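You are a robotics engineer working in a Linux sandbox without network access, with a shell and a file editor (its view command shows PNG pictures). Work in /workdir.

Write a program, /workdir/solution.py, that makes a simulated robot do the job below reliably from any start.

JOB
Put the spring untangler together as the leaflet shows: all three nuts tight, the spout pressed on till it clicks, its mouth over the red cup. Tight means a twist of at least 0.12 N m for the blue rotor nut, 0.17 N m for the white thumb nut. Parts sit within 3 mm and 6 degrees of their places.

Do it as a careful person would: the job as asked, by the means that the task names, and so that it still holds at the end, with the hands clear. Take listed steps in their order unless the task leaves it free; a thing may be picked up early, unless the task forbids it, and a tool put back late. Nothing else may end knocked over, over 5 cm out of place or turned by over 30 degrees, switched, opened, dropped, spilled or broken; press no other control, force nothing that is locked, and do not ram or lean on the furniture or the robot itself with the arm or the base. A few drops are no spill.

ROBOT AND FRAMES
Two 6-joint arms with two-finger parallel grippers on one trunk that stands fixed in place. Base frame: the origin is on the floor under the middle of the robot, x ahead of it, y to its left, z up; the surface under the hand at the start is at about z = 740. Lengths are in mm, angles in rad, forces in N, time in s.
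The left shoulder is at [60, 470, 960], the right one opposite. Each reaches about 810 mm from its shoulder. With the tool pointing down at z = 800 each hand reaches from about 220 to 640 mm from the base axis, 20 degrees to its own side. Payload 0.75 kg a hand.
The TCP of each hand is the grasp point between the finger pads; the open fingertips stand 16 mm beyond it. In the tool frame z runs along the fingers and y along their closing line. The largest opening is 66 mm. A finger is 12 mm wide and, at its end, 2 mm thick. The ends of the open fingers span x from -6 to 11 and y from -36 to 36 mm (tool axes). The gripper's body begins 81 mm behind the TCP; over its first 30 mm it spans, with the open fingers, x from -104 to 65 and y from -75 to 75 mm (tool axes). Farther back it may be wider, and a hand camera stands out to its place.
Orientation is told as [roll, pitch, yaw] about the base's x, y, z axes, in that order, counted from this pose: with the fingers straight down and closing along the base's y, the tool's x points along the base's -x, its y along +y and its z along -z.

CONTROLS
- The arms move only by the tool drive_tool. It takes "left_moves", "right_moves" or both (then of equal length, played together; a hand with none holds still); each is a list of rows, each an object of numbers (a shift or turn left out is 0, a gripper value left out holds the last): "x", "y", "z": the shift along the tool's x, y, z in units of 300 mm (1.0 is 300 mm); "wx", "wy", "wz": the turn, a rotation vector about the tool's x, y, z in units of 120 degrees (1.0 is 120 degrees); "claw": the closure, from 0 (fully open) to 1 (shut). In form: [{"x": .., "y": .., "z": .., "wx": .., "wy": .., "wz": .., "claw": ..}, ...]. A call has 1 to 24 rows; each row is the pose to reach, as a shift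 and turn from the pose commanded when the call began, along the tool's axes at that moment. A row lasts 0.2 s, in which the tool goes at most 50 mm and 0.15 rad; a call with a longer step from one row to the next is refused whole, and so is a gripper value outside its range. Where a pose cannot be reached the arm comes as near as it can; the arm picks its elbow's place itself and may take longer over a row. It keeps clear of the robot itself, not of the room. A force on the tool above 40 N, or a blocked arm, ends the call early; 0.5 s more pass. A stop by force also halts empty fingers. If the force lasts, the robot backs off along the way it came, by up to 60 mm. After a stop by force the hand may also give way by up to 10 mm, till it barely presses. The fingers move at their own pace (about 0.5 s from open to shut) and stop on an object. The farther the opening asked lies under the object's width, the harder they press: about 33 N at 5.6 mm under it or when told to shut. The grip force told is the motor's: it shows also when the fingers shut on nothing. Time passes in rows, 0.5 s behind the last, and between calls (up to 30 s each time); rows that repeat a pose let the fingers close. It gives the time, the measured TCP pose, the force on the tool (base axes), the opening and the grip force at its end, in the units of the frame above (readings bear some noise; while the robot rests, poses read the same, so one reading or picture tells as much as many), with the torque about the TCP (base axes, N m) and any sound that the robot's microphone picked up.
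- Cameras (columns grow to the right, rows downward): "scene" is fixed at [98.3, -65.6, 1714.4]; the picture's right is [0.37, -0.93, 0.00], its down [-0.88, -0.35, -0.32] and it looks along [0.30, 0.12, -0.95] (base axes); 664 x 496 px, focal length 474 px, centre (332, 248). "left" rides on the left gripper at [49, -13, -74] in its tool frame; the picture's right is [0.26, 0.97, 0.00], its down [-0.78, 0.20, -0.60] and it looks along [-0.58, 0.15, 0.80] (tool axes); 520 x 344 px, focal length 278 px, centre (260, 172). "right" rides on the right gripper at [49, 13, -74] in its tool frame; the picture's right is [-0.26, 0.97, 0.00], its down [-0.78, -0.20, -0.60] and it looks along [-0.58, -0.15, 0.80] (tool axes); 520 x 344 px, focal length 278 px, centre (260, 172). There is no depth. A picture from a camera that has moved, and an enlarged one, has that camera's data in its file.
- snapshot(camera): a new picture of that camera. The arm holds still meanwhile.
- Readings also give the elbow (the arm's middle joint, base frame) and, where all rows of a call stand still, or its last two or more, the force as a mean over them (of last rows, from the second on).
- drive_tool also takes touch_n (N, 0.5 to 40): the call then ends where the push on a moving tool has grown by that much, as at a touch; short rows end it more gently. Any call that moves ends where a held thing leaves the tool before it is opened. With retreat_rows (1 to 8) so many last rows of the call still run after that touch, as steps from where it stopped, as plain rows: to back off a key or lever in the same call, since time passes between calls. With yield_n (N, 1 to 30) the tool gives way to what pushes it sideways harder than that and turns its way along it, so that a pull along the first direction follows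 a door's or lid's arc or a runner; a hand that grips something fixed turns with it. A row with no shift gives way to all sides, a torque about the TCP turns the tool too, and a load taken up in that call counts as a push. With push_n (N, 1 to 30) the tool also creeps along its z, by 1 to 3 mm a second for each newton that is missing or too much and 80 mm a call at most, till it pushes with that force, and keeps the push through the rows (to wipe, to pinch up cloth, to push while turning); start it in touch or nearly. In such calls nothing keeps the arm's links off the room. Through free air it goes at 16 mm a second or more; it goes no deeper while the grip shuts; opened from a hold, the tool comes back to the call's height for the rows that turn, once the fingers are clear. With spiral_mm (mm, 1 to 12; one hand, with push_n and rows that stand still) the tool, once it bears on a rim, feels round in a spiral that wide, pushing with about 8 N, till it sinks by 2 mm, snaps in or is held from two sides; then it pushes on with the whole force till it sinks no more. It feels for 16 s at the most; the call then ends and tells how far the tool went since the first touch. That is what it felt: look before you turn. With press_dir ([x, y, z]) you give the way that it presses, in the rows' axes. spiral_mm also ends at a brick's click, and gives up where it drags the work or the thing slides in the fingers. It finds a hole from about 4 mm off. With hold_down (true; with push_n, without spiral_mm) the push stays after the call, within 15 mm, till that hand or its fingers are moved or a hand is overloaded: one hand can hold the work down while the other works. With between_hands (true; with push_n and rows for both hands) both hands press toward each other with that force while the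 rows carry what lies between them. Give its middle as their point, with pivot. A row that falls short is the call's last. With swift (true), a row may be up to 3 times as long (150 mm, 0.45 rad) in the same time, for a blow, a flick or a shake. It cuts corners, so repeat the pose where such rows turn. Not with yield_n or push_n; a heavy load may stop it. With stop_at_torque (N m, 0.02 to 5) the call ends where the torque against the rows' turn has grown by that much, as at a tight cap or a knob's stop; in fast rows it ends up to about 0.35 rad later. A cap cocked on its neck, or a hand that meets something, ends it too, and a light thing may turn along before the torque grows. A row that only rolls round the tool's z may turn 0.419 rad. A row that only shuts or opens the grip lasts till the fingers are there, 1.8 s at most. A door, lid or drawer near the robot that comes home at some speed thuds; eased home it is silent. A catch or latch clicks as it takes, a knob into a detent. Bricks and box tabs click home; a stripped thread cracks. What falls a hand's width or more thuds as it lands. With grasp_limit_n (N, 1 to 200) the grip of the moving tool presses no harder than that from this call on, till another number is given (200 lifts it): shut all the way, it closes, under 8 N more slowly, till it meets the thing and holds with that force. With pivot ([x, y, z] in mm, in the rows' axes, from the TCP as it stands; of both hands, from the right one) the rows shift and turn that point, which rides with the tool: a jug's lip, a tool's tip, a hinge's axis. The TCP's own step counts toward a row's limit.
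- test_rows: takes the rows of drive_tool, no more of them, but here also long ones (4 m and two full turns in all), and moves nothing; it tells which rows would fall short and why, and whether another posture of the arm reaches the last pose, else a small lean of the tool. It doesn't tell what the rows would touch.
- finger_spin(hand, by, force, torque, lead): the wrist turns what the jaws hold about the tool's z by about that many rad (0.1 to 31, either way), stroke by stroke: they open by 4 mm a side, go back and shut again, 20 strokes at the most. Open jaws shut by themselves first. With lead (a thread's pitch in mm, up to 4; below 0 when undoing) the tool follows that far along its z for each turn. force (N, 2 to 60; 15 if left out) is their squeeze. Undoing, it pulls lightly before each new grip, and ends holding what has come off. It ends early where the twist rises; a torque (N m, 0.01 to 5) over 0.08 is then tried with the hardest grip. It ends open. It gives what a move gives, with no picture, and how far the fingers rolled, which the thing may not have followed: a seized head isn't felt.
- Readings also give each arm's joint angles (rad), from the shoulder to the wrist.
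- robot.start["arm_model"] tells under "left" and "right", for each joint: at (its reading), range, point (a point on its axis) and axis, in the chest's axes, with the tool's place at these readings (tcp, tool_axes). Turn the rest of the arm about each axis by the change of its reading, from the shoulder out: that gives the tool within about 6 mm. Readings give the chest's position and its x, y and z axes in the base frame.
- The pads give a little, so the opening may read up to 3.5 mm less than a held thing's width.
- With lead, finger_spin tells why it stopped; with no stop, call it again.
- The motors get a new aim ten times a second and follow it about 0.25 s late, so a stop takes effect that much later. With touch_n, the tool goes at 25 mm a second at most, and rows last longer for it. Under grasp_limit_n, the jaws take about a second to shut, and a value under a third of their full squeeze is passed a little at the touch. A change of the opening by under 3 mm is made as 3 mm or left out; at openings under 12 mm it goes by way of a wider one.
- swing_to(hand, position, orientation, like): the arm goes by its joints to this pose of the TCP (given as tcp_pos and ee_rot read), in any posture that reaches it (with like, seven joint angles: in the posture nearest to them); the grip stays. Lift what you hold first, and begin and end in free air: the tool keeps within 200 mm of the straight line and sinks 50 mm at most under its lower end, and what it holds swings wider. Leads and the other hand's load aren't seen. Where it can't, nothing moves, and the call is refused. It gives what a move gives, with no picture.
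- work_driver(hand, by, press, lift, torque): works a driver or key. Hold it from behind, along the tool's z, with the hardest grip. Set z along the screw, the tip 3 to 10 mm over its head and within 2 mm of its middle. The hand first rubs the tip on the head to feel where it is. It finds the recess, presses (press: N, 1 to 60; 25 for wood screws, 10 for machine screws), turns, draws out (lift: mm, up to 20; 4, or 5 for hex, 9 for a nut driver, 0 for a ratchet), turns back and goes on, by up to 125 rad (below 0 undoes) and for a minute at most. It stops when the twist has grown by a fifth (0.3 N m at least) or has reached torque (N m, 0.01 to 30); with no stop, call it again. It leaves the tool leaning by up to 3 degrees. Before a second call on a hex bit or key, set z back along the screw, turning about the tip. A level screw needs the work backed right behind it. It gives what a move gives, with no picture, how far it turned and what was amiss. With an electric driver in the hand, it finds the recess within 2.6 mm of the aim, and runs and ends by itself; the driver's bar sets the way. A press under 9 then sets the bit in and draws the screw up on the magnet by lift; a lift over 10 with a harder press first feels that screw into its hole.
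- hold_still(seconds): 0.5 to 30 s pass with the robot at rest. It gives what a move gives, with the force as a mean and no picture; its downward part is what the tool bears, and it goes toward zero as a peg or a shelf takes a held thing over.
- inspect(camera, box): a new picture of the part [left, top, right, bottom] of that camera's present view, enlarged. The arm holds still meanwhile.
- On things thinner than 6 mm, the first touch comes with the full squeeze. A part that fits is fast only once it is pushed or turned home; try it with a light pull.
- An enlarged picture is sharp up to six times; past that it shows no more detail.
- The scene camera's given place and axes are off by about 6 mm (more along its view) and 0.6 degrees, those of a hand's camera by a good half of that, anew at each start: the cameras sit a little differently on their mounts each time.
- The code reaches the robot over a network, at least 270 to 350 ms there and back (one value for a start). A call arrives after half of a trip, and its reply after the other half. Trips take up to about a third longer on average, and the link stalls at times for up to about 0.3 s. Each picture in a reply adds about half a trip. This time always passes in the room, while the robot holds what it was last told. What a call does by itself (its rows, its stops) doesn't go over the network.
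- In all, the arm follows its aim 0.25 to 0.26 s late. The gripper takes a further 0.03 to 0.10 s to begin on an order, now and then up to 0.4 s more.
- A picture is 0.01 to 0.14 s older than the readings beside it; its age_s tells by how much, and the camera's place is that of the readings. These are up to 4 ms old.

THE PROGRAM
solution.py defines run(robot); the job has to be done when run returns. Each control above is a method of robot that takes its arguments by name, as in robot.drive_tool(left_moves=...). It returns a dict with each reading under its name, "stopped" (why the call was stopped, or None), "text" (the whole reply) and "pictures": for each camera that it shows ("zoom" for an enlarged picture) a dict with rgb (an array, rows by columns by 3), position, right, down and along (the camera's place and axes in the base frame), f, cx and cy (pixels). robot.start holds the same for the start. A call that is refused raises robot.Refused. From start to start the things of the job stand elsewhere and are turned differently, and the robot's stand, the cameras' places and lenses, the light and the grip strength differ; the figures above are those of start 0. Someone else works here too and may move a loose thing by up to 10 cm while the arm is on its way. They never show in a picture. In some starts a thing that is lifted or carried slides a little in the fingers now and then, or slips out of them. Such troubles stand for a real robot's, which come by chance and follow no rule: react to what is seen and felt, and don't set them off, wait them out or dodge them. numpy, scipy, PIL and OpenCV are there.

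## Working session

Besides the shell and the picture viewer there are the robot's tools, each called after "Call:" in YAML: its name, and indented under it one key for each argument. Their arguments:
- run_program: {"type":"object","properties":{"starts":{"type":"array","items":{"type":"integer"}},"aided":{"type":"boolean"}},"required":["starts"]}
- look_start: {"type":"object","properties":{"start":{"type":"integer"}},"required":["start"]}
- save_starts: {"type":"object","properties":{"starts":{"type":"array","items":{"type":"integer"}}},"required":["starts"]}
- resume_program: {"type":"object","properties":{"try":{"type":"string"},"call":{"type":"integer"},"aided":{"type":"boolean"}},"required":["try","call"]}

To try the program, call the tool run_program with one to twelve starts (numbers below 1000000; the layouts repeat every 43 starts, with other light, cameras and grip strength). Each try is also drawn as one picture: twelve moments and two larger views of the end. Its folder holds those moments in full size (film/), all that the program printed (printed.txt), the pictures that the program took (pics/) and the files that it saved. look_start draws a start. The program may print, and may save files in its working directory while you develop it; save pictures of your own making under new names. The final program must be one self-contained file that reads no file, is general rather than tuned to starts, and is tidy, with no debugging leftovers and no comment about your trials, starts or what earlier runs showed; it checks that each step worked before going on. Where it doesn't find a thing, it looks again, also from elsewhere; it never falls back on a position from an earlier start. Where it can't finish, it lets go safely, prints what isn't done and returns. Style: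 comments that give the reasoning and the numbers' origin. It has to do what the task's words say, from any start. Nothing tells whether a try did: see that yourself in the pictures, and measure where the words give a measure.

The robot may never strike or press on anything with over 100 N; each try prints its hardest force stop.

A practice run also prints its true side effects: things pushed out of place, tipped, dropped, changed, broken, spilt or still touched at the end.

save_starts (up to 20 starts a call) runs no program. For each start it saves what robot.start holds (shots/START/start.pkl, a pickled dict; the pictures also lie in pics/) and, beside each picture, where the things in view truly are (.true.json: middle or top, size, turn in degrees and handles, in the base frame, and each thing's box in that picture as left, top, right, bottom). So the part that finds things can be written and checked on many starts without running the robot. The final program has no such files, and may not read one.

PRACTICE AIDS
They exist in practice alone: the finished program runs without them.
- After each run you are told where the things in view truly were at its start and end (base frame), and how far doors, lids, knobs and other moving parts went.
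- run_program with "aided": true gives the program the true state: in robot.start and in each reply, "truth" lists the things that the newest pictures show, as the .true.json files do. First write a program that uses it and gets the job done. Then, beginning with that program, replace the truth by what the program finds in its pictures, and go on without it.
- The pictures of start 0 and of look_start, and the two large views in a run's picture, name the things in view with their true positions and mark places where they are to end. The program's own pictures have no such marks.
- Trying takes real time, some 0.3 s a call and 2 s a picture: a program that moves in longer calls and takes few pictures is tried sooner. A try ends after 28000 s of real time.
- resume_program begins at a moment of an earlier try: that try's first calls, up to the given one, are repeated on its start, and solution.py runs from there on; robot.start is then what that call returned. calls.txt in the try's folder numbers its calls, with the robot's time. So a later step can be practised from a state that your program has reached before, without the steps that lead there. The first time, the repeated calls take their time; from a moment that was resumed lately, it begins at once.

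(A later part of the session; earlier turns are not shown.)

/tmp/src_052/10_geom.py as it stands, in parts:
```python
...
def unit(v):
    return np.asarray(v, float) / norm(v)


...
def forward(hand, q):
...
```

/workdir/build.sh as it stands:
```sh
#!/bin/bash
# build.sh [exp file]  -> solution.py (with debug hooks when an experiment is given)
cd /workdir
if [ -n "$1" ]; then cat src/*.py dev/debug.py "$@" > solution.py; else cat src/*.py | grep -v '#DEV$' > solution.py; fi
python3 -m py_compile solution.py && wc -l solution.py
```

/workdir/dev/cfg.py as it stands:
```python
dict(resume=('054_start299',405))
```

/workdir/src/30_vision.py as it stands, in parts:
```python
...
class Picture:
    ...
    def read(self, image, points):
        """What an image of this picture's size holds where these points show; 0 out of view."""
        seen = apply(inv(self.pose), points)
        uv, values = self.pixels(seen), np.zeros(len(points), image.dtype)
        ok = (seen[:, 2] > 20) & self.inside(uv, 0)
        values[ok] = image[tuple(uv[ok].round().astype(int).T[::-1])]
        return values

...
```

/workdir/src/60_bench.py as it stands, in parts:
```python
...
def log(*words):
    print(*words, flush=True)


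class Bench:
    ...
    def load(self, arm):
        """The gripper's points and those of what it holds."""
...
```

```bash
cd /workdir; cat dev/lib.py | head -30; cat > /tmp/lid.py <<'E'
import sys,re,glob,pickle,numpy as np
sys.path.insert(0,'/workdir/dev')
from lib import *
for d in sorted(glob.glob('runs/04[3-6]_*')+glob.glob('runs/05[0234]_*')):
    try: tr=open(d+'/trace.txt').read().split('\n'); mv=pickle.load(open(d+'/moves.pkl','rb'))
    except Exception as e: continue
    last=None; held=False; out=[]
    for i,l in enumerate(tr):
        m=re.match(r'\[(\d+)\]\s+fit (\w+(?: nut)?) (left|right|scene) .* n\d+ \[(.*?)\] \[(.*?)\] \[(.*?)\]',l)
        if m:
            if held and m[2]=='lid': out.append('(%s|%s)'%(' '.join('%.1f'%float(x) for x in m[4].split()),' '.join('%.0f'%float(x) for x in m[5].split())))
            if m[2]!='base': last=(m[2],np.array(m[6].split(),float))
            continue
        m=re.match(r'\[(\d+)\] drive (\w) \d+ \[(.*?)\] F .* o ([\d.]+) ([\d.]+)(.*)',l)
        if m:
            o,f=float(m[4]),float(m[5])
            if not held and last and last[0]=='lid' and 21<o<26 and f>15:
                held=True; n=int(m[1]); hand='left' if m[2]=='l' else 'right'
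                q=[x for x in mv if x[0]>n and x[1]==hand][0][2]
                T=forward(hand,q); at=np.array(m[3].split(),float); s=unit((at-last[1])*(1,1,0))
                out=['%s n%d %s ang %.0f lean %.0f f%.0f'%(d[5:],n,hand[0],np.degrees(np.arccos(abs(s@T[:3,1]))),np.degrees(np.arccos(-T[2,2])),f)]; hh=m[2]
            elif held and m[2]==hh and (o<5 or o>30):
                print(' '.join(out[:4]), 'SLIP' if o<5 else ''); held=False; last=None
E
python3 /tmp/lid.py
```

```text
import glob, pickle, time, sys
for f in sorted(glob.glob('/workdir/src/*.py')): exec(compile(open(f).read(),f,'exec'))
np.set_printoptions(suppress=True,linewidth=200,precision=2)
def drawfit(pic,body,T,others=(),im=None,col=(255,0,255),k=1):
    s=Sight(pic,body,T,others)
    if im is None: im=cv2.resize(pic.rgb,None,fx=k,fy=k,interpolation=cv2.INTER_CUBIC)
    for u in s.uv:
        x,y=((u+.5)*k-.5).round().astype(int); im[y:y+k,x:x+k]=col
    return im
def sheet(ims,name='/workdir/pics/a.png',c=3):
    h=max(i.shape[0] for i in ims); w=max(i.shape[1] for i in ims); M=np.zeros((h*((len(ims)+c-1)//c),w*c,3),np.uint8)
    for j,i in enumerate(ims): M[(j//c)*h:(j//c)*h+i.shape[0],(j%c)*w:(j%c)*w+i.shape[1]]=i
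    cv2.imwrite(name,M[...,::-1])
def truebase(t):
    R=rz(t['yaw']*DEG); return pose(np.array([*t['centre'][:2],740])-R@[34,0,0],R)
def logged(builder):
    calls=[]; orig={n:getattr(Shape,n) for n in ('circle','line','cone')}
    def mk(n):
        def f(self,*a,**k): calls.append((n,a,k)); return orig[n](self,*a,**k)
        return f
    for n in orig: setattr(Shape,n,mk(n))
    try: s=builder()
    finally:
        for n in orig: setattr(Shape,n,orig[n])
    return s,calls
def prim_params(calls):
    out=[]
    for i,(n,a,k) in enumerate(calls):
        if n=='circle': out+=[(i,'z'),(i,'r'),(i,'x')]
        elif n=='line': out+=[(i,'z'),(i,'n')]
043_start129 n450 l ang 53 lean 3 f33 (0.1 -0.0 0.2|-0 -0 0) (-0.2 -0.8 -0.1|0 0 0) (0.5 -0.0 0.4|0 -0 0) 
043_start131 n160 l ang 15 lean 3 f33 (-0.2 -0.6 0.2|-1 0 -0) (0.5 -0.3 0.2|-0 -0 -0) 
043_start131 n430 l ang 55 lean 3 f34 (-0.3 -0.1 -0.4|-0 -0 1) (1.1 0.5 -0.4|-0 -0 0) (0.1 0.2 -0.3|0 0 0) 
043_start133 n523 l ang 89 lean 1 f33 (0.5 -0.4 0.1|0 -0 -0) (0.4 -0.3 0.3|0 0 -0) (-0.2 -0.0 -0.5|0 -0 0) 
043_start134 n402 l ang 89 lean 1 f33 (0.3 -0.4 0.1|-0 0 0) (0.9 -0.2 0.4|-0 0 -0) (0.1 -0.4 -0.8|-0 0 -0) 
043_start138 n157 l ang 34 lean 4 f33 (-0.3 -0.6 0.3|1 0 0) (0.1 -0.2 -0.3|-0 0 -0) 
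043_start138 n454 l ang 49 lean 3 f33 (-0.3 -0.5 0.4|-0 -0 0) (0.2 -0.4 -0.7|-0 0 -0) (-0.1 -0.5 -1.0|-0 0 0) 
043_start141 n180 l ang 19 lean 2 f33 (0.3 0.0 0.0|0 -0 -0) (-0.3 0.1 0.1|-0 0 -0) 
043_start141 n486 l ang 57 lean 2 f33 (1.3 0.1 1.4|-0 -1 1) SLIP
043_start141 n524 l ang 66 lean 2 f33 (-0.2 0.1 -0.0|-0 -0 -0) (-0.3 0.5 -0.0|0 -0 0) (-0.1 0.2 -0.1|-0 -0 0) 
043_start142 n248 r ang 43 lean 40 f33 (-0.3 -0.1 -0.0|0 -0 -0) (-0.0 0.1 -0.2|-0 -0 -0) 
043_start142 n560 l ang 87 lean 41 f33 (2.1 -0.2 1.7|-0 -0 0) (0.5 -0.1 -0.4|-0 0 0) (0.3 -0.2 0.2|-0 0 0) 
043_start147 n425 l ang 89 lean 1 f33 (-1.4 -0.3 1.7|-0 1 0) (1.3 -0.3 -0.9|0 -1 -0) (0.3 -0.3 -0.4|-0 0 -0) 
043_start148 n186 l ang 20 lean 2 f33 (0.7 0.5 1.6|0 0 -1) (0.8 -0.2 0.0|-0 -0 0) 
043_start148 n500 l ang 52 lean 2 f33 (0.4 -0.1 0.1|-0 -0 -1) (0.4 -0.2 0.1|-0 0 -0) (0.3 -0.5 0.4|-0 0 -1) 
043_start154 n190 l ang 68 lean 29 f28 (0.3 0.1 -0.2|0 0 0) (-0.5 0.1 -0.4|0 -0 -0) 
043_start154 n488 l ang 57 lean 31 f28 (0.7 0.2 0.7|0 0 -1) (-0.2 0.0 -0.3|-0 0 -0) (0.7 0.1 -0.1|-0 0 -0) 
043_start156 n153 l ang 15 lean 3 f34 (0.5 -0.5 -0.4|-0 -0 0) (-0.1 -0.5 -0.0|0 0 1) 
043_start156 n424 l ang 89 lean 17 f33 (-0.5 -0.0 -0.1|-0 0 -0) (0.4 0.8 0.1|0 -0 -0) (-0.3 0.4 0.2|-0 -0 0) 
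043_start160 n184 l ang 4 lean 2 f33 (0.1 -0.7 0.2|-0 -0 -0) (-0.4 -0.7 -0.1|0 0 0) 
043_start160 n530 l ang 84 lean 2 f33 (1.0 1.4 2.1|-0 -1 0) (0.1 -0.0 -0.7|-0 1 -0) (0.5 0.1 -0.3|0 0 -0) 
050_start119 n295 l ang 38 lean 32 f33 (-0.2 0.2 -0.6|0 -0 0) (-0.8 1.4 -1.2|2 2 4) 
050_start119 n587 l ang 6 lean 29 f33 (-0.2 -0.1 0.4|0 0 0) (0.5 0.0 -0.4|-0 0 0) (-0.2 -0.1 -0.2|-0 0 0) 
050_start162 n179 l ang 40 lean 31 f33 (-0.3 0.1 -0.7|-0 -0 1) (-0.2 -0.3 -0.2|-0 0 -0) 
050_start162 n202 l ang 44 lean 31 f34 (-0.4 0.1 -0.2|-0 0 0) (-0.3 0.3 -0.4|1 1 2) 
050_start162 n518 r ang 26 lean 41 f33 (0.3 0.6 0.6|0 0 0) (-0.0 -0.2 0.1|-0 0 0) (-0.2 -0.2 -0.1|0 0 0) 
050_start226 n573 l ang 54 lean 28 f33 (-0.1 0.1 0.2|0 0 -0) (-0.4 -0.3 -0.6|0 0 -0) (-0.4 -0.3 0.1|0 0 -0) 
050_start231 n465 l ang 49 lean 47 f33 (-0.1 0.2 -0.4|-0 -0 0) (-0.1 0.2 -0.3|0 0 -0) (-0.1 0.3 -0.2|0 -0 -0) 
050_start237 n594 l ang 54 lean 1 f33 (0.4 0.4 0.8|0 -0 0) (0.6 -0.2 0.5|-0 0 -1) 
050_start237 n619 r ang 19 lean 2 f33 (0.2 0.3 0.5|0 0 -0) (0.1 0.5 -1.2|0 -0 0) (0.3 0.7 -0.6|-1 -0 -1) 
050_start239 n176 l ang 55 lean 31 f33 (0.1 0.1 0.1|-0 -0 -0) (0.2 -0.1 -1.0|0 -0 0) 
050_start239 n508 l ang 51 lean 29 f33 (1.9 -0.5 0.4|-0 0 1) (0.0 0.2 0.9|0 -0 0) (-0.4 0.9 -0.3|0 0 -0) 
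050_start244 n509 l ang 5 lean 28 f33 (-0.2 -0.1 -0.1|-0 0 0) (0.1 0.2 -0.2|1 0 0) (-0.2 0.1 -0.0|-0 -0 -0) 
050_start247 n636 l ang 25 lean 3 f32 SLIP
050_start247 n684 l ang 53 lean 4 f33 (-0.2 0.0 -0.6|-0 0 -0) (0.8 -0.5 -1.0|0 -1 -0) (0.4 -0.4 -0.4|0 0 -0) 
050_start250 n183 l ang 58 lean 1 f33 (0.2 0.1 -0.4|0 -0 0) (0.2 -0.1 -0.4|-0 0 -0) 
050_start250 n488 l ang 59 lean 1 f33 (-0.8 -0.5 0.3|-0 0 0) (-0.1 -0.1 -0.0|0 -0 -0) (0.3 0.1 0.1|-0 0 -0) 
050_start253 n519 l ang 88 lean 2 f33 (0.2 -0.0 0.0|0 0 -1) (0.4 -0.9 -0.6|-0 -0 0) (0.1 -0.8 0.2|0 0 0) 
050_start254 n571 l ang 23 lean 16 f33 (0.1 -0.6 0.2|0 -0 -0) (-0.2 0.0 -0.3|-0 0 0) (-0.4 -0.1 0.1|-0 -0 0) 
050_start33 n285 l ang 47 lean 31 f33 (0.0 -0.3 -0.5|-0 0 -0) (0.2 -0.0 -0.3|0 0 0) 
050_start33 n586 l ang 37 lean 28 f32 (-0.6 0.4 -0.1|0 1 0) (-0.6 1.9 -1.6|-0 1 3) (0.2 0.0 -0.2|-0 -1 -0) 
052_start262 n512 l ang 87 lean 2 f33 (-0.2 -0.0 0.3|-0 -0 0) (0.5 -0.2 -0.1|0 -0 0) (0.1 -0.2 -0.1|-0 0 0) 
052_start270 n180 l ang 20 lean 2 f33 (0.4 0.2 0.4|0 -0 -0) (-0.1 0.1 0.0|-0 0 -0) 
052_start270 n482 l ang 51 lean 2 f32 SLIP
052_start270 n518 l ang 54 lean 2 f33 (-0.3 -0.2 -0.2|-0 -0 -0) (0.7 -0.1 -0.4|-0 -0 -0) (0.3 -0.2 -0.3|-0 0 -0) 
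052_start271 n210 r ang 41 lean 41 f33 (0.2 0.2 0.4|0 -0 -1) (-0.0 0.3 -0.1|0 -0 -0) 
052_start271 n537 l ang 59 lean 41 f34 (0.3 -0.5 0.3|-0 -0 -1) (0.3 0.3 0.4|0 -0 0) (0.3 -0.2 0.4|-0 0 -0) 
052_start272 n176 l ang 22 lean 3 f33 (0.6 0.6 -0.2|0 -0 0) (0.4 0.2 -0.1|-0 0 -0) 
052_start272 n285 l ang 8 lean 29 f32 (0.1 0.6 -0.1|0 -0 0) (-0.3 0.2 0.1|-0 0 -0) 
052_start272 n540 l ang 63 lean 32 f33 (-0.3 0.2 -0.4|0 0 -0) (0.2 0.1 -0.6|-0 0 -0) (0.4 -0.1 -0.2|-0 0 -0) 
052_start273 n157 l ang 78 lean 44 f31 (1.4 -0.1 -0.1|0 0 2) (0.4 0.1 -0.2|-0 -0 -0) 
052_start273 n206 l ang 75 lean 44 f31 (-0.1 -0.1 -0.1|0 0 0) (-0.6 1.4 -0.7|0 1 3) (0.5 0.5 -0.6|0 -0 0) 
052_start273 n243 l ang 75 lean 44 f31 (-0.2 0.4 0.1|-0 0 0) (-0.6 1.3 -0.4|0 1 3) (0.1 0.2 0.1|-0 -0 0) 
052_start273 n281 l ang 75 lean 45 f31 (1.5 -0.4 0.5|-0 0 0) (-0.3 -0.1 -0.7|-0 0 -0) 
052_start273 n657 l ang 57 lean 30 f31 (0.1 -0.5 0.2|-0 -0 -1) (0.2 -0.1 0.1|-0 0 -0) (0.4 0.1 0.2|-0 0 -0) 
052_start274 n473 l ang 45 lean 47 f33 (0.1 1.5 -0.3|-0 0 1) (-0.1 0.4 -0.2|0 -0 -0) (-0.4 -0.4 -0.2|0 0 -0) 
052_start275 n183 l ang 24 lean 2 f33 (0.2 0.1 -0.1|0 -0 0) (0.4 -0.2 -0.4|-0 0 -0) 
052_start275 n526 l ang 16 lean 1 f33 (-0.1 -0.2 0.1|0 0 0) (-0.1 -0.3 -0.2|0 0 0) (0.1 -0.8 -0.0|-0 -0 -0) 
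052_start276 n423 l ang 89 lean 1 f33 (0.1 -0.8 -0.6|-1 -4 0) (0.8 0.7 0.6|1 4 -0) (-0.7 -0.1 -0.2|0 1 -0) 
052_start277 n182 l ang 23 lean 2 f33 (0.5 -0.2 -0.1|-0 -0 -1) (0.2 -0.5 -0.7|0 -0 0) 
052_start277 n513 l ang 86 lean 3 f33 (0.2 0.7 2.1|0 -0 1) (0.1 -0.6 -0.1|-0 0 -0) (0.1 -0.5 -0.4|0 -0 -0) 
052_start278 n490 l ang 62 lean 3 f33 (0.1 -0.2 -0.2|-0 -0 1) (0.1 -0.5 -0.6|-0 -0 -0) (0.1 -0.0 -0.3|0 0 0) 
052_start279 n406 l ang 28 lean 15 f29 (-0.1 0.3 -0.2|0 -0 0) (-0.3 0.3 -0.9|1 1 3) (-0.5 -0.0 -0.2|0 0 0) 
052_start280 n607 l ang 57 lean 1 f33 (0.5 0.1 0.1|-0 -0 0) (1.0 -0.4 0.1|0 0 0) 
052_start280 n632 r ang 18 lean 2 f33 (-0.0 0.3 0.2|0 -0 -0) (0.2 0.7 -1.0|-0 0 -0) (0.0 0.6 -0.3|-0 -0 0) 
053_start147 n435 l ang 89 lean 1 f33 (1.0 0.1 0.1|0 0 -0) (0.4 -0.2 -0.0|-0 0 -0) (0.2 -0.4 -0.2|-0 -0 -0) 
053_start253 n555 l ang 55 lean 2 f33 (0.2 -0.3 -0.1|0 -0 -0) (-0.5 -1.9 -2.0|-2 4 -4) (0.6 -0.6 -0.2|-0 0 -0) 
053_start278 n476 l ang 61 lean 3 f33 (0.0 -0.2 0.1|-0 -0 1) (0.3 -0.5 -0.4|-0 -0 -1) (0.5 -0.0 0.1|0 0 -0) 
053_start279 n469 l ang 28 lean 15 f29 (0.5 -0.4 -0.1|0 -0 -0) (-0.3 0.1 -0.4|-0 0 0) (-0.4 -0.2 -0.5|0 -0 0) 
053_start281 n522 l ang 61 lean 1 f29 (-0.0 -0.1 -0.2|-0 0 -0) (-0.1 -0.5 -0.3|0 0 0) (-0.5 -0.5 -0.6|0 0 0) 
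053_start282 n562 l ang 87 lean 30 f33 (-0.5 0.6 0.3|-0 -0 0) (-0.5 0.2 -0.0|0 -0 -0) (-0.5 0.2 -0.3|-0 0 0) 
053_start283 n206 l ang 66 lean 29 f33 (-0.1 -0.2 0.0|0 0 -1) (-0.8 0.4 -1.0|0 0 0) 
053_start283 n536 l ang 61 lean 30 f33 (-0.3 -0.6 1.0|-0 -0 -1) (-0.3 -0.1 0.9|-0 0 -0) (0.1 0.2 0.3|-0 -0 0) 
053_start284 n571 l ang 11 lean 2 f33 (-0.0 0.5 -0.1|-0 -0 -0) (-0.5 -0.4 0.3|-0 -0 -0) (-0.1 -0.2 0.2|0 0 0) 
053_start285 n158 l ang 17 lean 3 f34 (-0.6 0.7 0.1|0 -0 0) SLIP
053_start285 n200 l ang 13 lean 3 f33 (-0.2 0.4 0.5|-0 -0 -0) (-0.6 -0.5 0.0|0 0 -0) 
053_start285 n517 l ang 83 lean 3 f33 (-0.0 -0.1 -0.1|-0 -0 1) (0.2 -0.3 -0.5|-0 0 -0) (-0.2 -0.2 -0.4|-0 0 -0) 
053_start286 n485 l ang 60 lean 2 f30 (-0.3 -0.6 0.2|-0 -0 0) (0.5 0.2 -0.8|0 0 -0) (0.6 0.0 -0.3|-0 0 -0) 
053_start287 n613 l ang 9 lean 29 f34 (-0.2 0.1 -0.1|0 0 -0) (0.1 -0.2 0.3|0 -0 0) (-0.3 -0.3 -0.3|0 0 -0) 
053_start288 n505 l ang 83 lean 11 f33 (-0.1 -0.5 0.1|-0 0 -0) (-0.0 -0.2 -0.5|0 0 0) (0.3 -0.0 -0.1|0 0 0) 
054_start289 n193 l ang 5 lean 1 f33 (-0.2 -1.5 1.2|0 0 0) (-1.0 -0.5 0.1|-1 -0 -0) 
054_start289 n550 l ang 84 lean 2 f32 (-0.1 0.0 -0.1|0 -0 0) (-0.1 -0.8 -1.3|-1 1 -0) (0.2 -0.3 -0.3|-0 -0 0) 
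054_start290 n582 l ang 20 lean 4 f33 (-0.0 -0.2 -0.3|-0 0 0) (-0.1 -0.3 -0.1|0 0 0) (-0.2 -0.5 -0.0|-0 0 -0) 
054_start291 n752 l ang 33 lean 31 f33 (0.3 0.1 0.6|-0 -0 0) (0.6 0.3 0.7|-0 -0 -0) (0.3 0.5 -0.1|-0 0 0) 
054_start292 n540 l ang 87 lean 2 f32 (0.2 -0.6 0.2|-0 -0 0) SLIP
054_start292 n587 l ang 33 lean 29 f33 (0.6 -2.1 0.3|-0 0 -0) (-0.3 -0.6 -0.5|-0 -0 0) (-0.2 -0.2 0.1|0 -0 0) 
054_start293 n192 l ang 61 lean 1 f33 SLIP
054_start293 n666 l ang 84 lean 15 f33 (0.1 0.1 0.3|0 0 0) (0.2 -0.0 -0.5|-0 0 -0) (0.3 -0.0 -0.7|0 0 -0) 
054_start294 n485 l ang 58 lean 3 f33 (-0.4 0.6 -0.0|0 -0 -0) (0.0 -0.0 -0.3|0 1 0) (-0.2 0.6 -1.3|0 0 0) 
054_start295 n193 l ang 58 lean 0 f33 (0.6 -0.1 0.3|-0 -0 0) (-0.1 -0.7 -0.5|-0 -0 0) 
054_start295 n538 l ang 50 lean 0 f33 (0.3 -0.0 -0.3|-0 -0 -1) (0.1 -0.6 -0.7|-0 0 -1) (0.3 -0.3 -0.1|0 -0 0) 
054_start296 n529 l ang 57 lean 2 f32 (0.2 -1.1 0.5|-0 -0 -1) (-0.5 -1.8 -1.4|-2 4 -3) (0.2 -0.2 -0.2|-0 0 -0) 
054_start297 n279 l ang 61 lean 43 f33 (-0.1 0.0 0.1|-0 0 0) (-0.0 -0.4 -0.2|0 0 0) 
054_start297 n647 l ang 60 lean 30 f33 (1.7 -1.1 0.7|-0 0 0) (0.3 -0.4 -0.6|-0 -0 0) (0.0 -0.4 0.2|-0 -0 -0) 
054_start298 n558 l ang 22 lean 38 f34 (-0.6 1.3 -0.2|-0 -0 -0) (0.0 1.5 0.5|0 0 0) (0.2 0.8 0.1|-0 -0 -0) 
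054_start299 n420 l ang 52 lean 2 f33 (0.3 0.2 0.3|0 -0 1) SLIP
054_start300 n189 l ang 70 lean 28 f33 (0.4 0.1 -0.2|0 0 0) (-0.1 0.4 -0.5|-0 0 0) 
054_start300 n613 l ang 69 lean 32 f33 (0.0 0.3 -0.2|-0 0 0) (0.3 0.7 -0.1|0 -0 0) (0.6 0.6 0.3|0 -0 0) 
```

```bash
cd /workdir; echo "dict()" > dev/cfg.py; ./build.sh dev/full.py
```

```text
3171 solution.py
```

Call:
run_program:
  starts: [301,302,303,304,305,306,307,308,309,310,311,312]

```text
start 301: the program ran to its end; ended at 1634 s after 964 calls; force stops 0; side effects: none; picture: runs/056_start301/film.png
truly, at the start (base frame, mm): untangler base middle [524.0, 96.0, 823.0], turned -78.0 degrees; orange rotor middle [344.0, 165.0, 748.0], turned -96.0 degrees; clear drum middle [529.0, 267.0, 775.0], turned 87.0 degrees; black drum lid middle [361.0, 293.0, 751.0], turned 110.0 degrees; red catch cup middle [317.0, -103.0, 764.0], turned 17.0 degrees; yellow funnel middle [387.0, 12.0, 766.0], turned -35.0 degrees; blue rotor nut middle [615.0, 233.0, 747.0], turned -130.0 degrees; white thumb nut middle [286.0, 21.0, 747.0], turned -151.0 degrees; white thumb nut middle [512.0, -190.0, 747.0], turned 43.0 degrees; grey outlet spout middle [511.0, -187.0, 749.0], turned -150.0 degrees; brass thumb nut middle [463.0, -233.0, 747.0], turned -90.0 degrees; ram bar middle [400.0, -290.0, 747.0], turned -90.0 degrees; peg board middle [535.0, -101.0, 759.0], turned -90.0 degrees; steel lever middle [330.0, -293.0, 754.0], turned 180.0 degrees; red spacer middle [523.0, -235.0, 750.0], turned -90.0 degrees; brass thumb nut middle [463.0, -293.0, 747.0], turned -90.0 degrees
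truly, at the end (base frame, mm): untangler base middle [465.0, 134.0, 823.0], turned -77.0 degrees; orange rotor middle [457.0, 167.0, 829.0], turned 178.0 degrees; clear drum middle [457.0, 168.0, 847.0], turned 8.0 degrees; black drum lid middle [458.0, 167.0, 893.0], turned -77.0 degrees; red catch cup middle [478.0, 77.0, 836.0], turned 29.0 degrees; yellow funnel middle [454.0, 184.0, 913.0], turned -35.0 degrees; white thumb nut middle [508.0, 179.0, 897.0], turned 37.0 degrees; white thumb nut middle [406.0, 155.0, 897.0], turned 5.0 degrees; grey outlet spout middle [470.0, 112.0, 907.0], turned -78.0 degrees; black ball knob middle [330.0, -440.0, 753.0], turned -90.0 degrees; steel lever middle [330.0, -293.0, 754.0], turned 180.0 degrees; brass die middle [400.0, -440.0, 751.0], turned -90.0 degrees; ram bar middle [400.0, -290.0, 747.0], turned -90.0 degrees; blue bridge middle [382.0, -610.0, 765.0], turned -90.0 degrees; brass thumb nut middle [463.0, -293.0, 747.0], turned -90.0 degrees; brass thumb nut middle [463.0, -233.0, 747.0], turned -90.0 degrees
[964 t1634] END at step 14 of 14

start 302: the program ran to its end; ended at 1721 s after 1006 calls; force stops 0; side effects: none; picture: runs/056_start302/film.png
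truly, at the start (base frame, mm): untangler base middle [509.0, 28.0, 823.0], turned -103.0 degrees; orange rotor middle [313.0, 43.0, 748.0], turned 139.0 degrees; clear drum middle [512.0, 197.0, 775.0], turned -76.0 degrees; black drum lid middle [321.0, 164.0, 751.0], turned 96.0 degrees; red catch cup middle [393.0, -166.0, 764.0], turned -169.0 degrees; yellow funnel middle [576.0, -138.0, 766.0], turned 179.0 degrees; blue rotor nut middle [394.0, 42.0, 747.0], turned -60.0 degrees; white thumb nut middle [231.0, -199.0, 747.0], turned 34.0 degrees; white thumb nut middle [332.0, -125.0, 747.0], turned -126.0 degrees; grey outlet spout middle [293.0, -50.0, 749.0], turned 37.0 degrees; brass thumb nut middle [413.0, -283.0, 747.0], turned -90.0 degrees; peg board middle [509.0, -160.0, 759.0], turned -76.0 degrees; red spacer middle [473.0, -285.0, 750.0], turned -90.0 degrees; ram bar middle [350.0, -340.0, 747.0], turned -90.0 degrees; steel lever middle [280.0, -343.0, 754.0], turned -180.0 degrees; brass thumb nut middle [413.0, -343.0, 747.0], turned -90.0 degrees
truly, at the end (base frame, mm): untangler base middle [417.0, 118.0, 823.0], turned -76.0 degrees; orange rotor middle [409.0, 151.0, 829.0], turned 179.0 degrees; clear drum middle [409.0, 150.0, 847.0], turned -87.0 degrees; black drum lid middle [409.0, 151.0, 893.0], turned -76.0 degrees; red catch cup middle [432.0, 61.0, 836.0], turned -50.0 degrees; yellow funnel middle [404.0, 168.0, 913.0], turned -91.0 degrees; white thumb nut middle [358.0, 138.0, 897.0], turned 109.0 degrees; white thumb nut middle [459.0, 164.0, 897.0], turned 179.0 degrees; grey outlet spout middle [422.0, 97.0, 907.0], turned -76.0 degrees; steel lever middle [280.0, -343.0, 754.0], turned -180.0 degrees; black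 ball knob middle [280.0, -490.0, 753.0], turned -90.0 degrees; ram bar middle [350.0, -340.0, 747.0], turned -90.0 degrees; brass die middle [350.0, -490.0, 751.0], turned -90.0 degrees; brass thumb nut middle [413.0, -343.0, 747.0], turned -90.0 degrees; brass thumb nut middle [413.0, -283.0, 747.0], turned -90.0 degrees; red spacer middle [473.0, -340.0, 750.0], turned -90.0 degrees
[1006 t1721] END at step 14 of 14

start 303: the program ran to its end; ended at 1681 s after 959 calls; force stops 0; side effects: none; picture: runs/056_start303/film.png
truly, at the start (base frame, mm): untangler base middle [490.0, 34.0, 823.0], turned -91.0 degrees; orange rotor middle [289.0, 127.0, 748.0], turned 12.0 degrees; clear drum middle [507.0, 246.0, 775.0], turned 150.0 degrees; black drum lid middle [352.0, 227.0, 751.0], turned -90.0 degrees; red catch cup middle [301.0, -169.0, 764.0], turned 17.0 degrees; yellow funnel middle [353.0, -55.0, 766.0], turned -4.0 degrees; blue rotor nut middle [224.0, 192.0, 747.0], turned -94.0 degrees; white thumb nut middle [262.0, -32.0, 747.0], turned 68.0 degrees; white thumb nut middle [341.0, 60.0, 747.0], turned 144.0 degrees; grey outlet spout middle [426.0, -189.0, 756.0], turned -112.0 degrees; peg board middle [484.0, -179.0, 759.0], turned -105.0 degrees; brass thumb nut middle [413.0, -283.0, 747.0], turned -90.0 degrees; red spacer middle [473.0, -285.0, 750.0], turned -90.0 degrees; ram bar middle [350.0, -340.0, 747.0], turned -90.0 degrees; brass thumb nut middle [413.0, -343.0, 747.0], turned -90.0 degrees; return spring middle [530.0, -285.0, 762.0], turned -90.0 degrees
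truly, at the end (base frame, mm): untangler base middle [428.0, 95.0, 823.0], turned -78.0 degrees; orange rotor middle [421.0, 128.0, 829.0], turned -93.0 degrees; clear drum middle [421.0, 128.0, 847.0], turned 69.0 degrees; black drum lid middle [421.0, 128.0, 893.0], turned -78.0 degrees; red catch cup middle [440.0, 39.0, 836.0], turned -92.0 degrees; yellow funnel middle [418.0, 145.0, 913.0], turned 23.0 degrees; blue rotor nut middle [421.0, 128.0, 844.0], turned 128.0 degrees; white thumb nut middle [370.0, 118.0, 897.0], turned -166.0 degrees; white thumb nut middle [472.0, 139.0, 897.0], turned 69.0 degrees; grey outlet spout middle [433.0, 73.0, 907.0], turned -78.0 degrees; steel lever middle [280.0, -343.0, 754.0], turned 180.0 degrees; black ball knob middle [280.0, -490.0, 753.0], turned -90.0 degrees; ram bar middle [350.0, -340.0, 747.0], turned -90.0 degrees; brass die middle [350.0, -490.0, 751.0], turned -90.0 degrees; brass thumb nut middle [413.0, -343.0, 747.0], turned -90.0 degrees; brass thumb nut middle [413.0, -283.0, 747.0], turned -90.0 degrees
[959 t1680] END at step 14 of 14

start 304: the program ran to its end; ended at 1860 s after 1112 calls; force stops 0; side effects: none; picture: runs/056_start304/film.png
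truly, at the start (base frame, mm): untangler base middle [548.0, -30.0, 823.0], turned -77.0 degrees; orange rotor middle [383.0, 46.0, 748.0], turned -52.0 degrees; clear drum middle [591.0, 152.0, 775.0], turned -38.0 degrees; black drum lid middle [408.0, 200.0, 751.0], turned -145.0 degrees; red catch cup middle [382.0, -255.0, 764.0], turned 0.0 degrees; yellow funnel middle [357.0, -46.0, 766.0], turned -4.0 degrees; blue rotor nut middle [427.0, -74.0, 747.0], turned -57.0 degrees; white thumb nut middle [354.0, -182.0, 747.0], turned 20.0 degrees; white thumb nut middle [402.0, -175.0, 747.0], turned 119.0 degrees; grey outlet spout middle [351.0, 54.0, 758.0], turned 167.0 degrees; peg board middle [535.0, -201.0, 759.0], turned -90.0 degrees; brass thumb nut middle [463.0, -333.0, 747.0], turned -90.0 degrees; steel lever middle [330.0, -393.0, 754.0], turned 180.0 degrees; ram bar middle [400.0, -390.0, 747.0], turned -90.0 degrees; red spacer middle [523.0, -335.0, 750.0], turned -90.0 degrees; brass thumb nut middle [463.0, -393.0, 747.0], turned -90.0 degrees
truly, at the end (base frame, mm): untangler base middle [466.0, 109.0, 823.0], turned -48.0 degrees; orange rotor middle [443.0, 135.0, 829.0], turned 116.0 degrees; clear drum middle [442.0, 135.0, 847.0], turned 22.0 degrees; black drum lid middle [444.0, 135.0, 893.0], turned -48.0 degrees; red catch cup middle [505.0, 67.0, 836.0], turned 147.0 degrees; yellow funnel middle [432.0, 147.0, 913.0], turned 8.0 degrees; white thumb nut middle [482.0, 170.0, 897.0], turned 83.0 degrees; white thumb nut middle [405.0, 100.0, 897.0], turned -110.0 degrees; grey outlet spout middle [481.0, 93.0, 907.0], turned -48.0 degrees; steel lever middle [330.0, -393.0, 754.0], turned 180.0 degrees; black ball knob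 middle [330.0, -540.0, 753.0], turned -90.0 degrees; ram bar middle [400.0, -390.0, 747.0], turned -90.0 degrees; brass die middle [400.0, -540.0, 751.0], turned -90.0 degrees; brass thumb nut middle [463.0, -393.0, 747.0], turned -90.0 degrees; brass thumb nut middle [463.0, -333.0, 747.0], turned -90.0 degrees; red spacer middle [523.0, -390.0, 750.0], turned -90.0 degrees
[1112 t1860] END at step 14 of 14

start 305: the program ran to its end; ended at 1897 s after 1055 calls; force stops 0; side effects: none; picture: runs/056_start305/film.png
truly, at the start (base frame, mm): untangler base middle [468.0, 55.0, 823.0], turned 6.0 degrees; orange rotor middle [418.0, 176.0, 748.0], turned 81.0 degrees; clear drum middle [437.0, 293.0, 775.0], turned -150.0 degrees; black drum lid middle [294.0, 319.0, 751.0], turned -90.0 degrees; red catch cup middle [283.0, -138.0, 764.0], turned 159.0 degrees; yellow funnel middle [305.0, 0.0, 766.0], turned 119.0 degrees; blue rotor nut middle [413.0, -185.0, 747.0], turned -90.0 degrees; white thumb nut middle [385.0, -97.0, 747.0], turned 46.0 degrees; white thumb nut middle [259.0, 135.0, 747.0], turned -153.0 degrees; grey outlet spout middle [320.0, 136.0, 749.0], turned 93.0 degrees; steel lever middle [280.0, -293.0, 754.0], turned -180.0 degrees; brass thumb nut middle [413.0, -233.0, 747.0], turned -90.0 degrees; ram bar middle [350.0, -290.0, 747.0], turned -90.0 degrees; peg board middle [485.0, -101.0, 759.0], turned -90.0 degrees; brass thumb nut middle [413.0, -293.0, 747.0], turned -90.0 degrees; red spacer middle [473.0, -235.0, 750.0], turned -90.0 degrees
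truly, at the end (base frame, mm): untangler base middle [424.0, 132.0, 823.0], turned -6.0 degrees; clear drum middle [390.0, 137.0, 847.0], turned 128.0 degrees; black drum lid middle [391.0, 136.0, 893.0], turned -6.0 degrees; red catch cup middle [483.0, 127.0, 836.0], turned 139.0 degrees; yellow funnel middle [372.0, 138.0, 913.0], turned 129.0 degrees; white thumb nut middle [385.0, 84.0, 897.0], turned 49.0 degrees; white thumb nut middle [396.0, 188.0, 897.0], turned -137.0 degrees; grey outlet spout middle [446.0, 130.0, 907.0], turned -6.0 degrees; black ball knob middle [280.0, -440.0, 753.0], turned -90.0 degrees; steel lever middle [280.0, -293.0, 754.0], turned -180.0 degrees; brass die middle [350.0, -440.0, 751.0], turned -90.0 degrees; ram bar middle [350.0, -290.0, 747.0], turned -90.0 degrees; brass thumb nut middle [413.0, -293.0, 747.0], turned -90.0 degrees; blue bridge middle [333.0, -610.0, 765.0], turned -90.0 degrees; brass thumb nut middle [413.0, -233.0, 747.0], turned -90.0 degrees; red spacer middle [473.0, -290.0, 750.0], turned -90.0 degrees
[1055 t1896] END at step 14 of 14

start 306: the program ran to its end; ended at 1587 s after 914 calls; force stops 0; side effects: none; picture: runs/056_start306/film.png
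truly, at the start (base frame, mm): untangler base middle [506.0, 64.0, 823.0], turned -83.0 degrees; orange rotor middle [260.0, 173.0, 748.0], turned -112.0 degrees; clear drum middle [561.0, 283.0, 775.0], turned 91.0 degrees; black drum lid middle [305.0, 289.0, 751.0], turned -77.0 degrees; red catch cup middle [282.0, -52.0, 764.0], turned 5.0 degrees; yellow funnel middle [375.0, 24.0, 766.0], turned -22.0 degrees; blue rotor nut middle [279.0, 58.0, 747.0], turned -79.0 degrees; white thumb nut middle [386.0, -58.0, 747.0], turned -70.0 degrees; white thumb nut middle [444.0, 252.0, 747.0], turned -27.0 degrees; grey outlet spout middle [379.0, -185.0, 749.0], turned 151.0 degrees; peg board middle [479.0, -104.0, 759.0], turned -90.0 degrees; brass thumb nut middle [413.0, -233.0, 747.0], turned -90.0 degrees; ram bar middle [350.0, -290.0, 747.0], turned -90.0 degrees; return spring middle [530.0, -235.0, 762.0], turned -90.0 degrees; brass thumb nut middle [413.0, -293.0, 747.0], turned -90.0 degrees; steel lever middle [280.0, -293.0, 754.0], turned -180.0 degrees
truly, at the end (base frame, mm): untangler base middle [469.0, 126.0, 823.0], turned -73.0 degrees; orange rotor middle [459.0, 158.0, 829.0], turned 2.0 degrees; clear drum middle [459.0, 158.0, 847.0], turned 30.0 degrees; black drum lid middle [460.0, 158.0, 893.0], turned -73.0 degrees; red catch cup middle [486.0, 71.0, 836.0], turned 22.0 degrees; yellow funnel middle [454.0, 175.0, 913.0], turned -34.0 degrees; blue rotor nut middle [459.0, 158.0, 844.0], turned -31.0 degrees; white thumb nut middle [409.0, 143.0, 897.0], turned 156.0 degrees; white thumb nut middle [509.0, 173.0, 897.0], turned 61.0 degrees; grey outlet spout middle [476.0, 104.0, 907.0], turned -74.0 degrees; black ball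 knob middle [280.0, -440.0, 753.0], turned -90.0 degrees; steel lever middle [280.0, -293.0, 754.0], turned -180.0 degrees; brass die middle [350.0, -440.0, 751.0], turned -90.0 degrees; ram bar middle [350.0, -290.0, 747.0], turned -90.0 degrees; brass thumb nut middle [413.0, -293.0, 747.0], turned -90.0 degrees; blue bridge middle [333.0, -610.0, 765.0], turned -90.0 degrees
[914 t1586] END at step 14 of 14

start 307: the program ran to its end; ended at 1753 s after 1013 calls; force stops 0; side effects: none; picture: runs/056_start307/film.png
truly, at the start (base frame, mm): untangler base middle [521.0, 75.0, 823.0], turned 59.0 degrees; orange rotor middle [344.0, 157.0, 748.0], turned -86.0 degrees; clear drum middle [568.0, 254.0, 775.0], turned -173.0 degrees; black drum lid middle [399.0, 289.0, 751.0], turned -97.0 degrees; red catch cup middle [374.0, -76.0, 764.0], turned -176.0 degrees; yellow funnel middle [587.0, -126.0, 778.0], turned 87.0 degrees; blue rotor nut middle [276.0, 206.0, 747.0], turned -175.0 degrees; white thumb nut middle [432.0, -140.0, 747.0], turned 62.0 degrees; white thumb nut middle [527.0, -183.0, 747.0], turned -86.0 degrees; grey outlet spout middle [316.0, 58.0, 749.0], turned 22.0 degrees; steel lever middle [330.0, -293.0, 754.0], turned 180.0 degrees; brass thumb nut middle [463.0, -233.0, 747.0], turned -90.0 degrees; ram bar middle [400.0, -290.0, 747.0], turned -90.0 degrees; peg board middle [535.0, -101.0, 759.0], turned -90.0 degrees; brass thumb nut middle [463.0, -293.0, 747.0], turned -90.0 degrees; red spacer middle [523.0, -235.0, 750.0], turned -90.0 degrees
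truly, at the end (base frame, mm): untangler base middle [350.0, 127.0, 823.0], turned 75.0 degrees; orange rotor middle [341.0, 94.0, 829.0], turned -119.0 degrees; clear drum middle [341.0, 95.0, 847.0], turned -146.0 degrees; black drum lid middle [341.0, 94.0, 893.0], turned 75.0 degrees; red catch cup middle [366.0, 182.0, 836.0], turned -175.0 degrees; yellow funnel middle [337.0, 77.0, 913.0], turned 117.0 degrees; white thumb nut middle [291.0, 107.0, 897.0], turned 41.0 degrees; white thumb nut middle [392.0, 80.0, 897.0], turned -31.0 degrees; grey outlet spout middle [356.0, 148.0, 907.0], turned 75.0 degrees; black ball knob middle [330.0, -440.0, 753.0], turned -90.0 degrees; steel lever middle [330.0, -293.0, 754.0], turned 180.0 degrees; brass die middle [400.0, -440.0, 751.0], turned -90.0 degrees; ram bar middle [400.0, -290.0, 747.0], turned -90.0 degrees; blue bridge middle [382.0, -610.0, 765.0], turned -90.0 degrees; brass thumb nut middle [463.0, -293.0, 747.0], turned -90.0 degrees; brass thumb nut middle [463.0, -233.0, 747.0], turned -90.0 degrees
[1013 t1752] END at step 14 of 14

start 308: the program ran to its end; ended at 1780 s after 1045 calls; force stops 0; side effects: none; picture: runs/056_start308/film.png
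truly, at the start (base frame, mm): untangler base middle [502.0, -8.0, 823.0], turned 117.0 degrees; orange rotor middle [350.0, 72.0, 748.0], turned -98.0 degrees; clear drum middle [555.0, 177.0, 775.0], turned -109.0 degrees; black drum lid middle [405.0, 175.0, 751.0], turned -90.0 degrees; red catch cup middle [403.0, -179.0, 764.0], turned 0.0 degrees; yellow funnel middle [322.0, -178.0, 766.0], turned -117.0 degrees; blue rotor nut middle [341.0, 245.0, 747.0], turned 87.0 degrees; white thumb nut middle [298.0, -41.0, 747.0], turned -73.0 degrees; white thumb nut middle [372.0, -30.0, 747.0], turned 110.0 degrees; grey outlet spout middle [574.0, -252.0, 757.0], turned -17.0 degrees; peg board middle [551.0, -198.0, 759.0], turned -78.0 degrees; brass thumb nut middle [463.0, -333.0, 747.0], turned -90.0 degrees; red spacer middle [523.0, -335.0, 750.0], turned -90.0 degrees; ram bar middle [400.0, -390.0, 747.0], turned -90.0 degrees; brass thumb nut middle [463.0, -393.0, 747.0], turned -90.0 degrees; steel lever middle [330.0, -393.0, 754.0], turned 180.0 degrees
truly, at the end (base frame, mm): untangler base middle [376.0, 130.0, 823.0], turned 121.0 degrees; orange rotor middle [394.0, 100.0, 829.0], turned -164.0 degrees; clear drum middle [393.0, 100.0, 847.0], turned -136.0 degrees; black drum lid middle [394.0, 100.0, 893.0], turned 121.0 degrees; red catch cup middle [346.0, 179.0, 836.0], turned 107.0 degrees; yellow funnel middle [404.0, 85.0, 913.0], turned 155.0 degrees; blue rotor nut middle [394.0, 100.0, 844.0], turned 8.0 degrees; white thumb nut middle [349.0, 74.0, 897.0], turned -112.0 degrees; white thumb nut middle [438.0, 127.0, 897.0], turned 100.0 degrees; grey outlet spout middle [365.0, 148.0, 907.0], turned 121.0 degrees; steel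 lever middle [330.0, -393.0, 754.0], turned 180.0 degrees; black ball knob middle [330.0, -540.0, 753.0], turned -90.0 degrees; ram bar middle [400.0, -390.0, 747.0], turned -90.0 degrees; brass die middle [400.0, -540.0, 751.0], turned -90.0 degrees; brass thumb nut middle [463.0, -393.0, 747.0], turned -90.0 degrees; brass thumb nut middle [463.0, -333.0, 747.0], turned -90.0 degrees
[1045 t1779] END at step 14 of 14

start 309: the program ran to its end; ended at 1744 s after 1031 calls; force stops 0; side effects: none; picture: runs/056_start309/film.png
truly, at the start (base frame, mm): untangler base middle [468.0, 114.0, 823.0], turned 87.0 degrees; orange rotor middle [239.0, 152.0, 748.0], turned 90.0 degrees; clear drum middle [518.0, 300.0, 775.0], turned -96.0 degrees; black drum lid middle [362.0, 296.0, 751.0], turned 169.0 degrees; red catch cup middle [295.0, -141.0, 764.0], turned -56.0 degrees; yellow funnel middle [511.0, -147.0, 778.0], turned 130.0 degrees; blue rotor nut middle [275.0, -11.0, 747.0], turned 7.0 degrees; white thumb nut middle [363.0, -101.0, 747.0], turned 64.0 degrees; white thumb nut middle [349.0, 183.0, 747.0], turned 176.0 degrees; grey outlet spout middle [334.0, 97.0, 749.0], turned 91.0 degrees; brass thumb nut middle [413.0, -233.0, 747.0], turned -90.0 degrees; peg board middle [524.0, -104.0, 759.0], turned -90.0 degrees; red spacer middle [473.0, -235.0, 750.0], turned -90.0 degrees; ram bar middle [350.0, -290.0, 747.0], turned -90.0 degrees; brass thumb nut middle [413.0, -293.0, 747.0], turned -90.0 degrees; return spring middle [530.0, -235.0, 762.0], turned -90.0 degrees
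truly, at the end (base frame, mm): untangler base middle [409.0, 152.0, 823.0], turned 105.0 degrees; clear drum middle [418.0, 120.0, 847.0], turned 172.0 degrees; black drum lid middle [418.0, 119.0, 893.0], turned 105.0 degrees; red catch cup middle [395.0, 207.0, 836.0], turned -12.0 degrees; yellow funnel middle [423.0, 101.0, 913.0], turned -139.0 degrees; white thumb nut middle [468.0, 132.0, 897.0], turned -99.0 degrees; white thumb nut middle [368.0, 105.0, 897.0], turned -132.0 degrees; grey outlet spout middle [404.0, 173.0, 907.0], turned 105.0 degrees; black ball knob middle [280.0, -440.0, 753.0], turned -90.0 degrees; steel lever middle [280.0, -293.0, 754.0], turned -180.0 degrees; brass die middle [350.0, -440.0, 751.0], turned -90.0 degrees; ram bar middle [350.0, -290.0, 747.0], turned -90.0 degrees; brass thumb nut middle [413.0, -293.0, 747.0], turned -90.0 degrees; blue bridge middle [333.0, -610.0, 765.0], turned -90.0 degrees; brass thumb nut middle [413.0, -233.0, 747.0], turned -90.0 degrees; red spacer middle [473.0, -290.0, 750.0], turned -90.0 degrees
[1031 t1743] END at step 14 of 14

start 310: the program ran to its end; ended at 1611 s after 986 calls; force stops 0; side effects: none; picture: runs/056_start310/film.png
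truly, at the start (base frame, mm): untangler base middle [535.0, 63.0, 823.0], turned -91.0 degrees; orange rotor middle [365.0, 62.0, 748.0], turned -62.0 degrees; clear drum middle [593.0, 245.0, 775.0], turned -14.0 degrees; black drum lid middle [335.0, 205.0, 751.0], turned 80.0 degrees; red catch cup middle [433.0, -161.0, 764.0], turned 144.0 degrees; yellow funnel middle [605.0, -199.0, 766.0], turned 90.0 degrees; blue rotor nut middle [386.0, -43.0, 747.0], turned -35.0 degrees; white thumb nut middle [281.0, 16.0, 747.0], turned -158.0 degrees; white thumb nut middle [339.0, -30.0, 747.0], turned 105.0 degrees; grey outlet spout middle [454.0, -77.0, 749.0], turned 93.0 degrees; brass thumb nut middle [463.0, -283.0, 747.0], turned -90.0 degrees; peg board middle [557.0, -124.0, 759.0], turned -91.0 degrees; red spacer middle [523.0, -285.0, 750.0], turned -90.0 degrees; ram bar middle [400.0, -340.0, 747.0], turned -90.0 degrees; brass thumb nut middle [463.0, -343.0, 747.0], turned -90.0 degrees; steel lever middle [330.0, -343.0, 754.0], turned 180.0 degrees
truly, at the end (base frame, mm): untangler base middle [460.0, 124.0, 823.0], turned -81.0 degrees; orange rotor middle [454.0, 157.0, 829.0], turned 175.0 degrees; clear drum middle [455.0, 157.0, 847.0], turned 56.0 degrees; black drum lid middle [455.0, 157.0, 893.0], turned -80.0 degrees; red catch cup middle [469.0, 67.0, 836.0], turned -116.0 degrees; yellow funnel middle [452.0, 175.0, 913.0], turned 143.0 degrees; white thumb nut middle [506.0, 166.0, 897.0], turned -174.0 degrees; white thumb nut middle [403.0, 149.0, 897.0], turned 127.0 degrees; grey outlet spout middle [463.0, 102.0, 907.0], turned -82.0 degrees; steel lever middle [330.0, -343.0, 754.0], turned 180.0 degrees; black ball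 knob middle [330.0, -490.0, 753.0], turned -90.0 degrees; ram bar middle [400.0, -340.0, 747.0], turned -90.0 degrees; brass die middle [400.0, -490.0, 751.0], turned -90.0 degrees; brass thumb nut middle [463.0, -343.0, 747.0], turned -90.0 degrees; brass thumb nut middle [463.0, -283.0, 747.0], turned -90.0 degrees; red spacer middle [523.0, -340.0, 750.0], turned -90.0 degrees
[986 t1611] END at step 14 of 14

start 311: the program ran to its end; ended at 1701 s after 1000 calls; force stops 0; side effects: none; picture: runs/056_start311/film.png
truly, at the start (base frame, mm): untangler base middle [504.0, -11.0, 823.0], turned -94.0 degrees; orange rotor middle [307.0, 34.0, 748.0], turned -47.0 degrees; clear drum middle [535.0, 146.0, 775.0], turned -92.0 degrees; black drum lid middle [411.0, 195.0, 751.0], turned -99.0 degrees; red catch cup middle [293.0, -233.0, 764.0], turned 109.0 degrees; yellow funnel middle [473.0, -211.0, 766.0], turned -155.0 degrees; blue rotor nut middle [386.0, 96.0, 747.0], turned 151.0 degrees; white thumb nut middle [394.0, -181.0, 747.0], turned -141.0 degrees; white thumb nut middle [571.0, -292.0, 747.0], turned 153.0 degrees; grey outlet spout middle [354.0, -86.0, 749.0], turned 131.0 degrees; peg board middle [548.0, -178.0, 759.0], turned -96.0 degrees; brass thumb nut middle [463.0, -333.0, 747.0], turned -90.0 degrees; ram bar middle [400.0, -390.0, 747.0], turned -90.0 degrees; steel lever middle [330.0, -393.0, 754.0], turned 180.0 degrees; red spacer middle [523.0, -335.0, 750.0], turned -90.0 degrees; brass thumb nut middle [463.0, -393.0, 747.0], turned -90.0 degrees
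truly, at the end (base frame, mm): untangler base middle [418.0, 99.0, 823.0], turned -58.0 degrees; orange rotor middle [399.0, 128.0, 829.0], turned 17.0 degrees; clear drum middle [400.0, 127.0, 847.0], turned -133.0 degrees; black drum lid middle [400.0, 127.0, 893.0], turned -58.0 degrees; red catch cup middle [449.0, 50.0, 836.0], turned -83.0 degrees; yellow funnel middle [390.0, 142.0, 913.0], turned 147.0 degrees; white thumb nut middle [444.0, 155.0, 897.0], turned -130.0 degrees; white thumb nut middle [356.0, 100.0, 897.0], turned 0.0 degrees; grey outlet spout middle [430.0, 80.0, 907.0], turned -58.0 degrees; steel lever middle [330.0, -393.0, 754.0], turned 180.0 degrees; black ball knob middle [330.0, -540.0, 753.0], turned -90.0 degrees; ram bar middle [400.0, -390.0, 747.0], turned -90.0 degrees; brass die middle [400.0, -540.0, 751.0], turned -90.0 degrees; brass thumb nut middle [463.0, -393.0, 747.0], turned -90.0 degrees; brass thumb nut middle [463.0, -333.0, 747.0], turned -90.0 degrees; red spacer middle [523.0, -390.0, 750.0], turned -90.0 degrees
[1000 t1701] END at step 14 of 14

start 312: the program ran to its end; ended at 1908 s after 1136 calls; force stops 0; side effects: none; picture: runs/056_start312/film.png
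truly, at the start (base frame, mm): untangler base middle [480.0, -1.0, 823.0], turned 89.0 degrees; orange rotor middle [354.0, -66.0, 748.0], turned -76.0 degrees; clear drum middle [499.0, 172.0, 775.0], turned -143.0 degrees; black drum lid middle [284.0, 118.0, 751.0], turned 11.0 degrees; red catch cup middle [262.0, -205.0, 764.0], turned -34.0 degrees; yellow funnel middle [620.0, -189.0, 758.0], turned 140.0 degrees; blue rotor nut middle [363.0, -154.0, 747.0], turned -127.0 degrees; white thumb nut middle [379.0, 58.0, 747.0], turned 134.0 degrees; white thumb nut middle [348.0, -204.0, 747.0], turned 160.0 degrees; grey outlet spout middle [334.0, -48.0, 758.0], turned -17.0 degrees; brass thumb nut middle [413.0, -383.0, 747.0], turned -90.0 degrees; red spacer middle [473.0, -385.0, 750.0], turned -90.0 degrees; peg board middle [528.0, -194.0, 759.0], turned -73.0 degrees; ram bar middle [350.0, -440.0, 747.0], turned -90.0 degrees; brass thumb nut middle [413.0, -443.0, 747.0], turned -90.0 degrees; return spring middle [530.0, -385.0, 762.0], turned -90.0 degrees
truly, at the end (base frame, mm): untangler base middle [365.0, -67.0, 823.0], turned 79.0 degrees; orange rotor middle [358.0, -100.0, 829.0], turned -176.0 degrees; clear drum middle [358.0, -99.0, 847.0], turned 128.0 degrees; black drum lid middle [359.0, -100.0, 893.0], turned 79.0 degrees; red catch cup middle [377.0, -10.0, 836.0], turned 45.0 degrees; yellow funnel middle [355.0, -118.0, 913.0], turned -146.0 degrees; blue rotor nut middle [358.0, -100.0, 844.0], turned -136.0 degrees; white thumb nut middle [409.0, -110.0, 897.0], turned 159.0 degrees; white thumb nut middle [307.0, -90.0, 897.0], turned 114.0 degrees; grey outlet spout middle [369.0, -45.0, 907.0], turned 79.0 degrees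; steel lever middle [280.0, -443.0, 754.0], turned 180.0 degrees; ram bar middle [350.0, -440.0, 747.0], turned -90.0 degrees; brass thumb nut middle [413.0, -383.0, 747.0], turned -90.0 degrees; brass thumb nut middle [413.0, -443.0, 747.0], turned -90.0 degrees; black ball knob middle [280.0, -590.0, 753.0], turned -90.0 degrees; brass die middle [350.0, -590.0, 751.0], turned -90.0 degrees
[1136 t1908] END at step 14 of 14
```

```bash
cd /workdir; cat > dev/ev.sh <<'E'
#!/bin/bash
for d in runs/$1_start*; do echo "== $d"; grep -v "peck\|seat\|turned\|drawn\|tighten\|stroke\|STEP\|moving the\|press \[\|drawing\|passing\|calibrated\|off/tilt\|END\|set down\|pull" $d/log.txt | cut -c1-170 | head -30; done
E
chmod +x dev/ev.sh; dev/ev.sh 056; grep -h "peck [3-9]\|peck 1[01]" runs/05[346]*/log.txt | wc -l;  grep -H "peck [4-9]\|peck 1[01]" runs/05[346]*/log.txt | cut -c1-150
```

```text
== runs/056_start301
== runs/056_start302
== runs/056_start303
[298 t487]   the lid has been moved
== runs/056_start304
== runs/056_start305
[212 t339]   the left arm can't reach along that line
[572 t996]   the lid isn't where it was
== runs/056_start306
== runs/056_start307
[443 t771]   the drum isn't where it was
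== runs/056_start308
== runs/056_start309
== runs/056_start310
== runs/056_start311
== runs/056_start312
4
runs/054_start290/log.txt:[702 t1124]   peck 4 [ 0.11  1.35  5.89  2.27 -0.43 -0.05]
```

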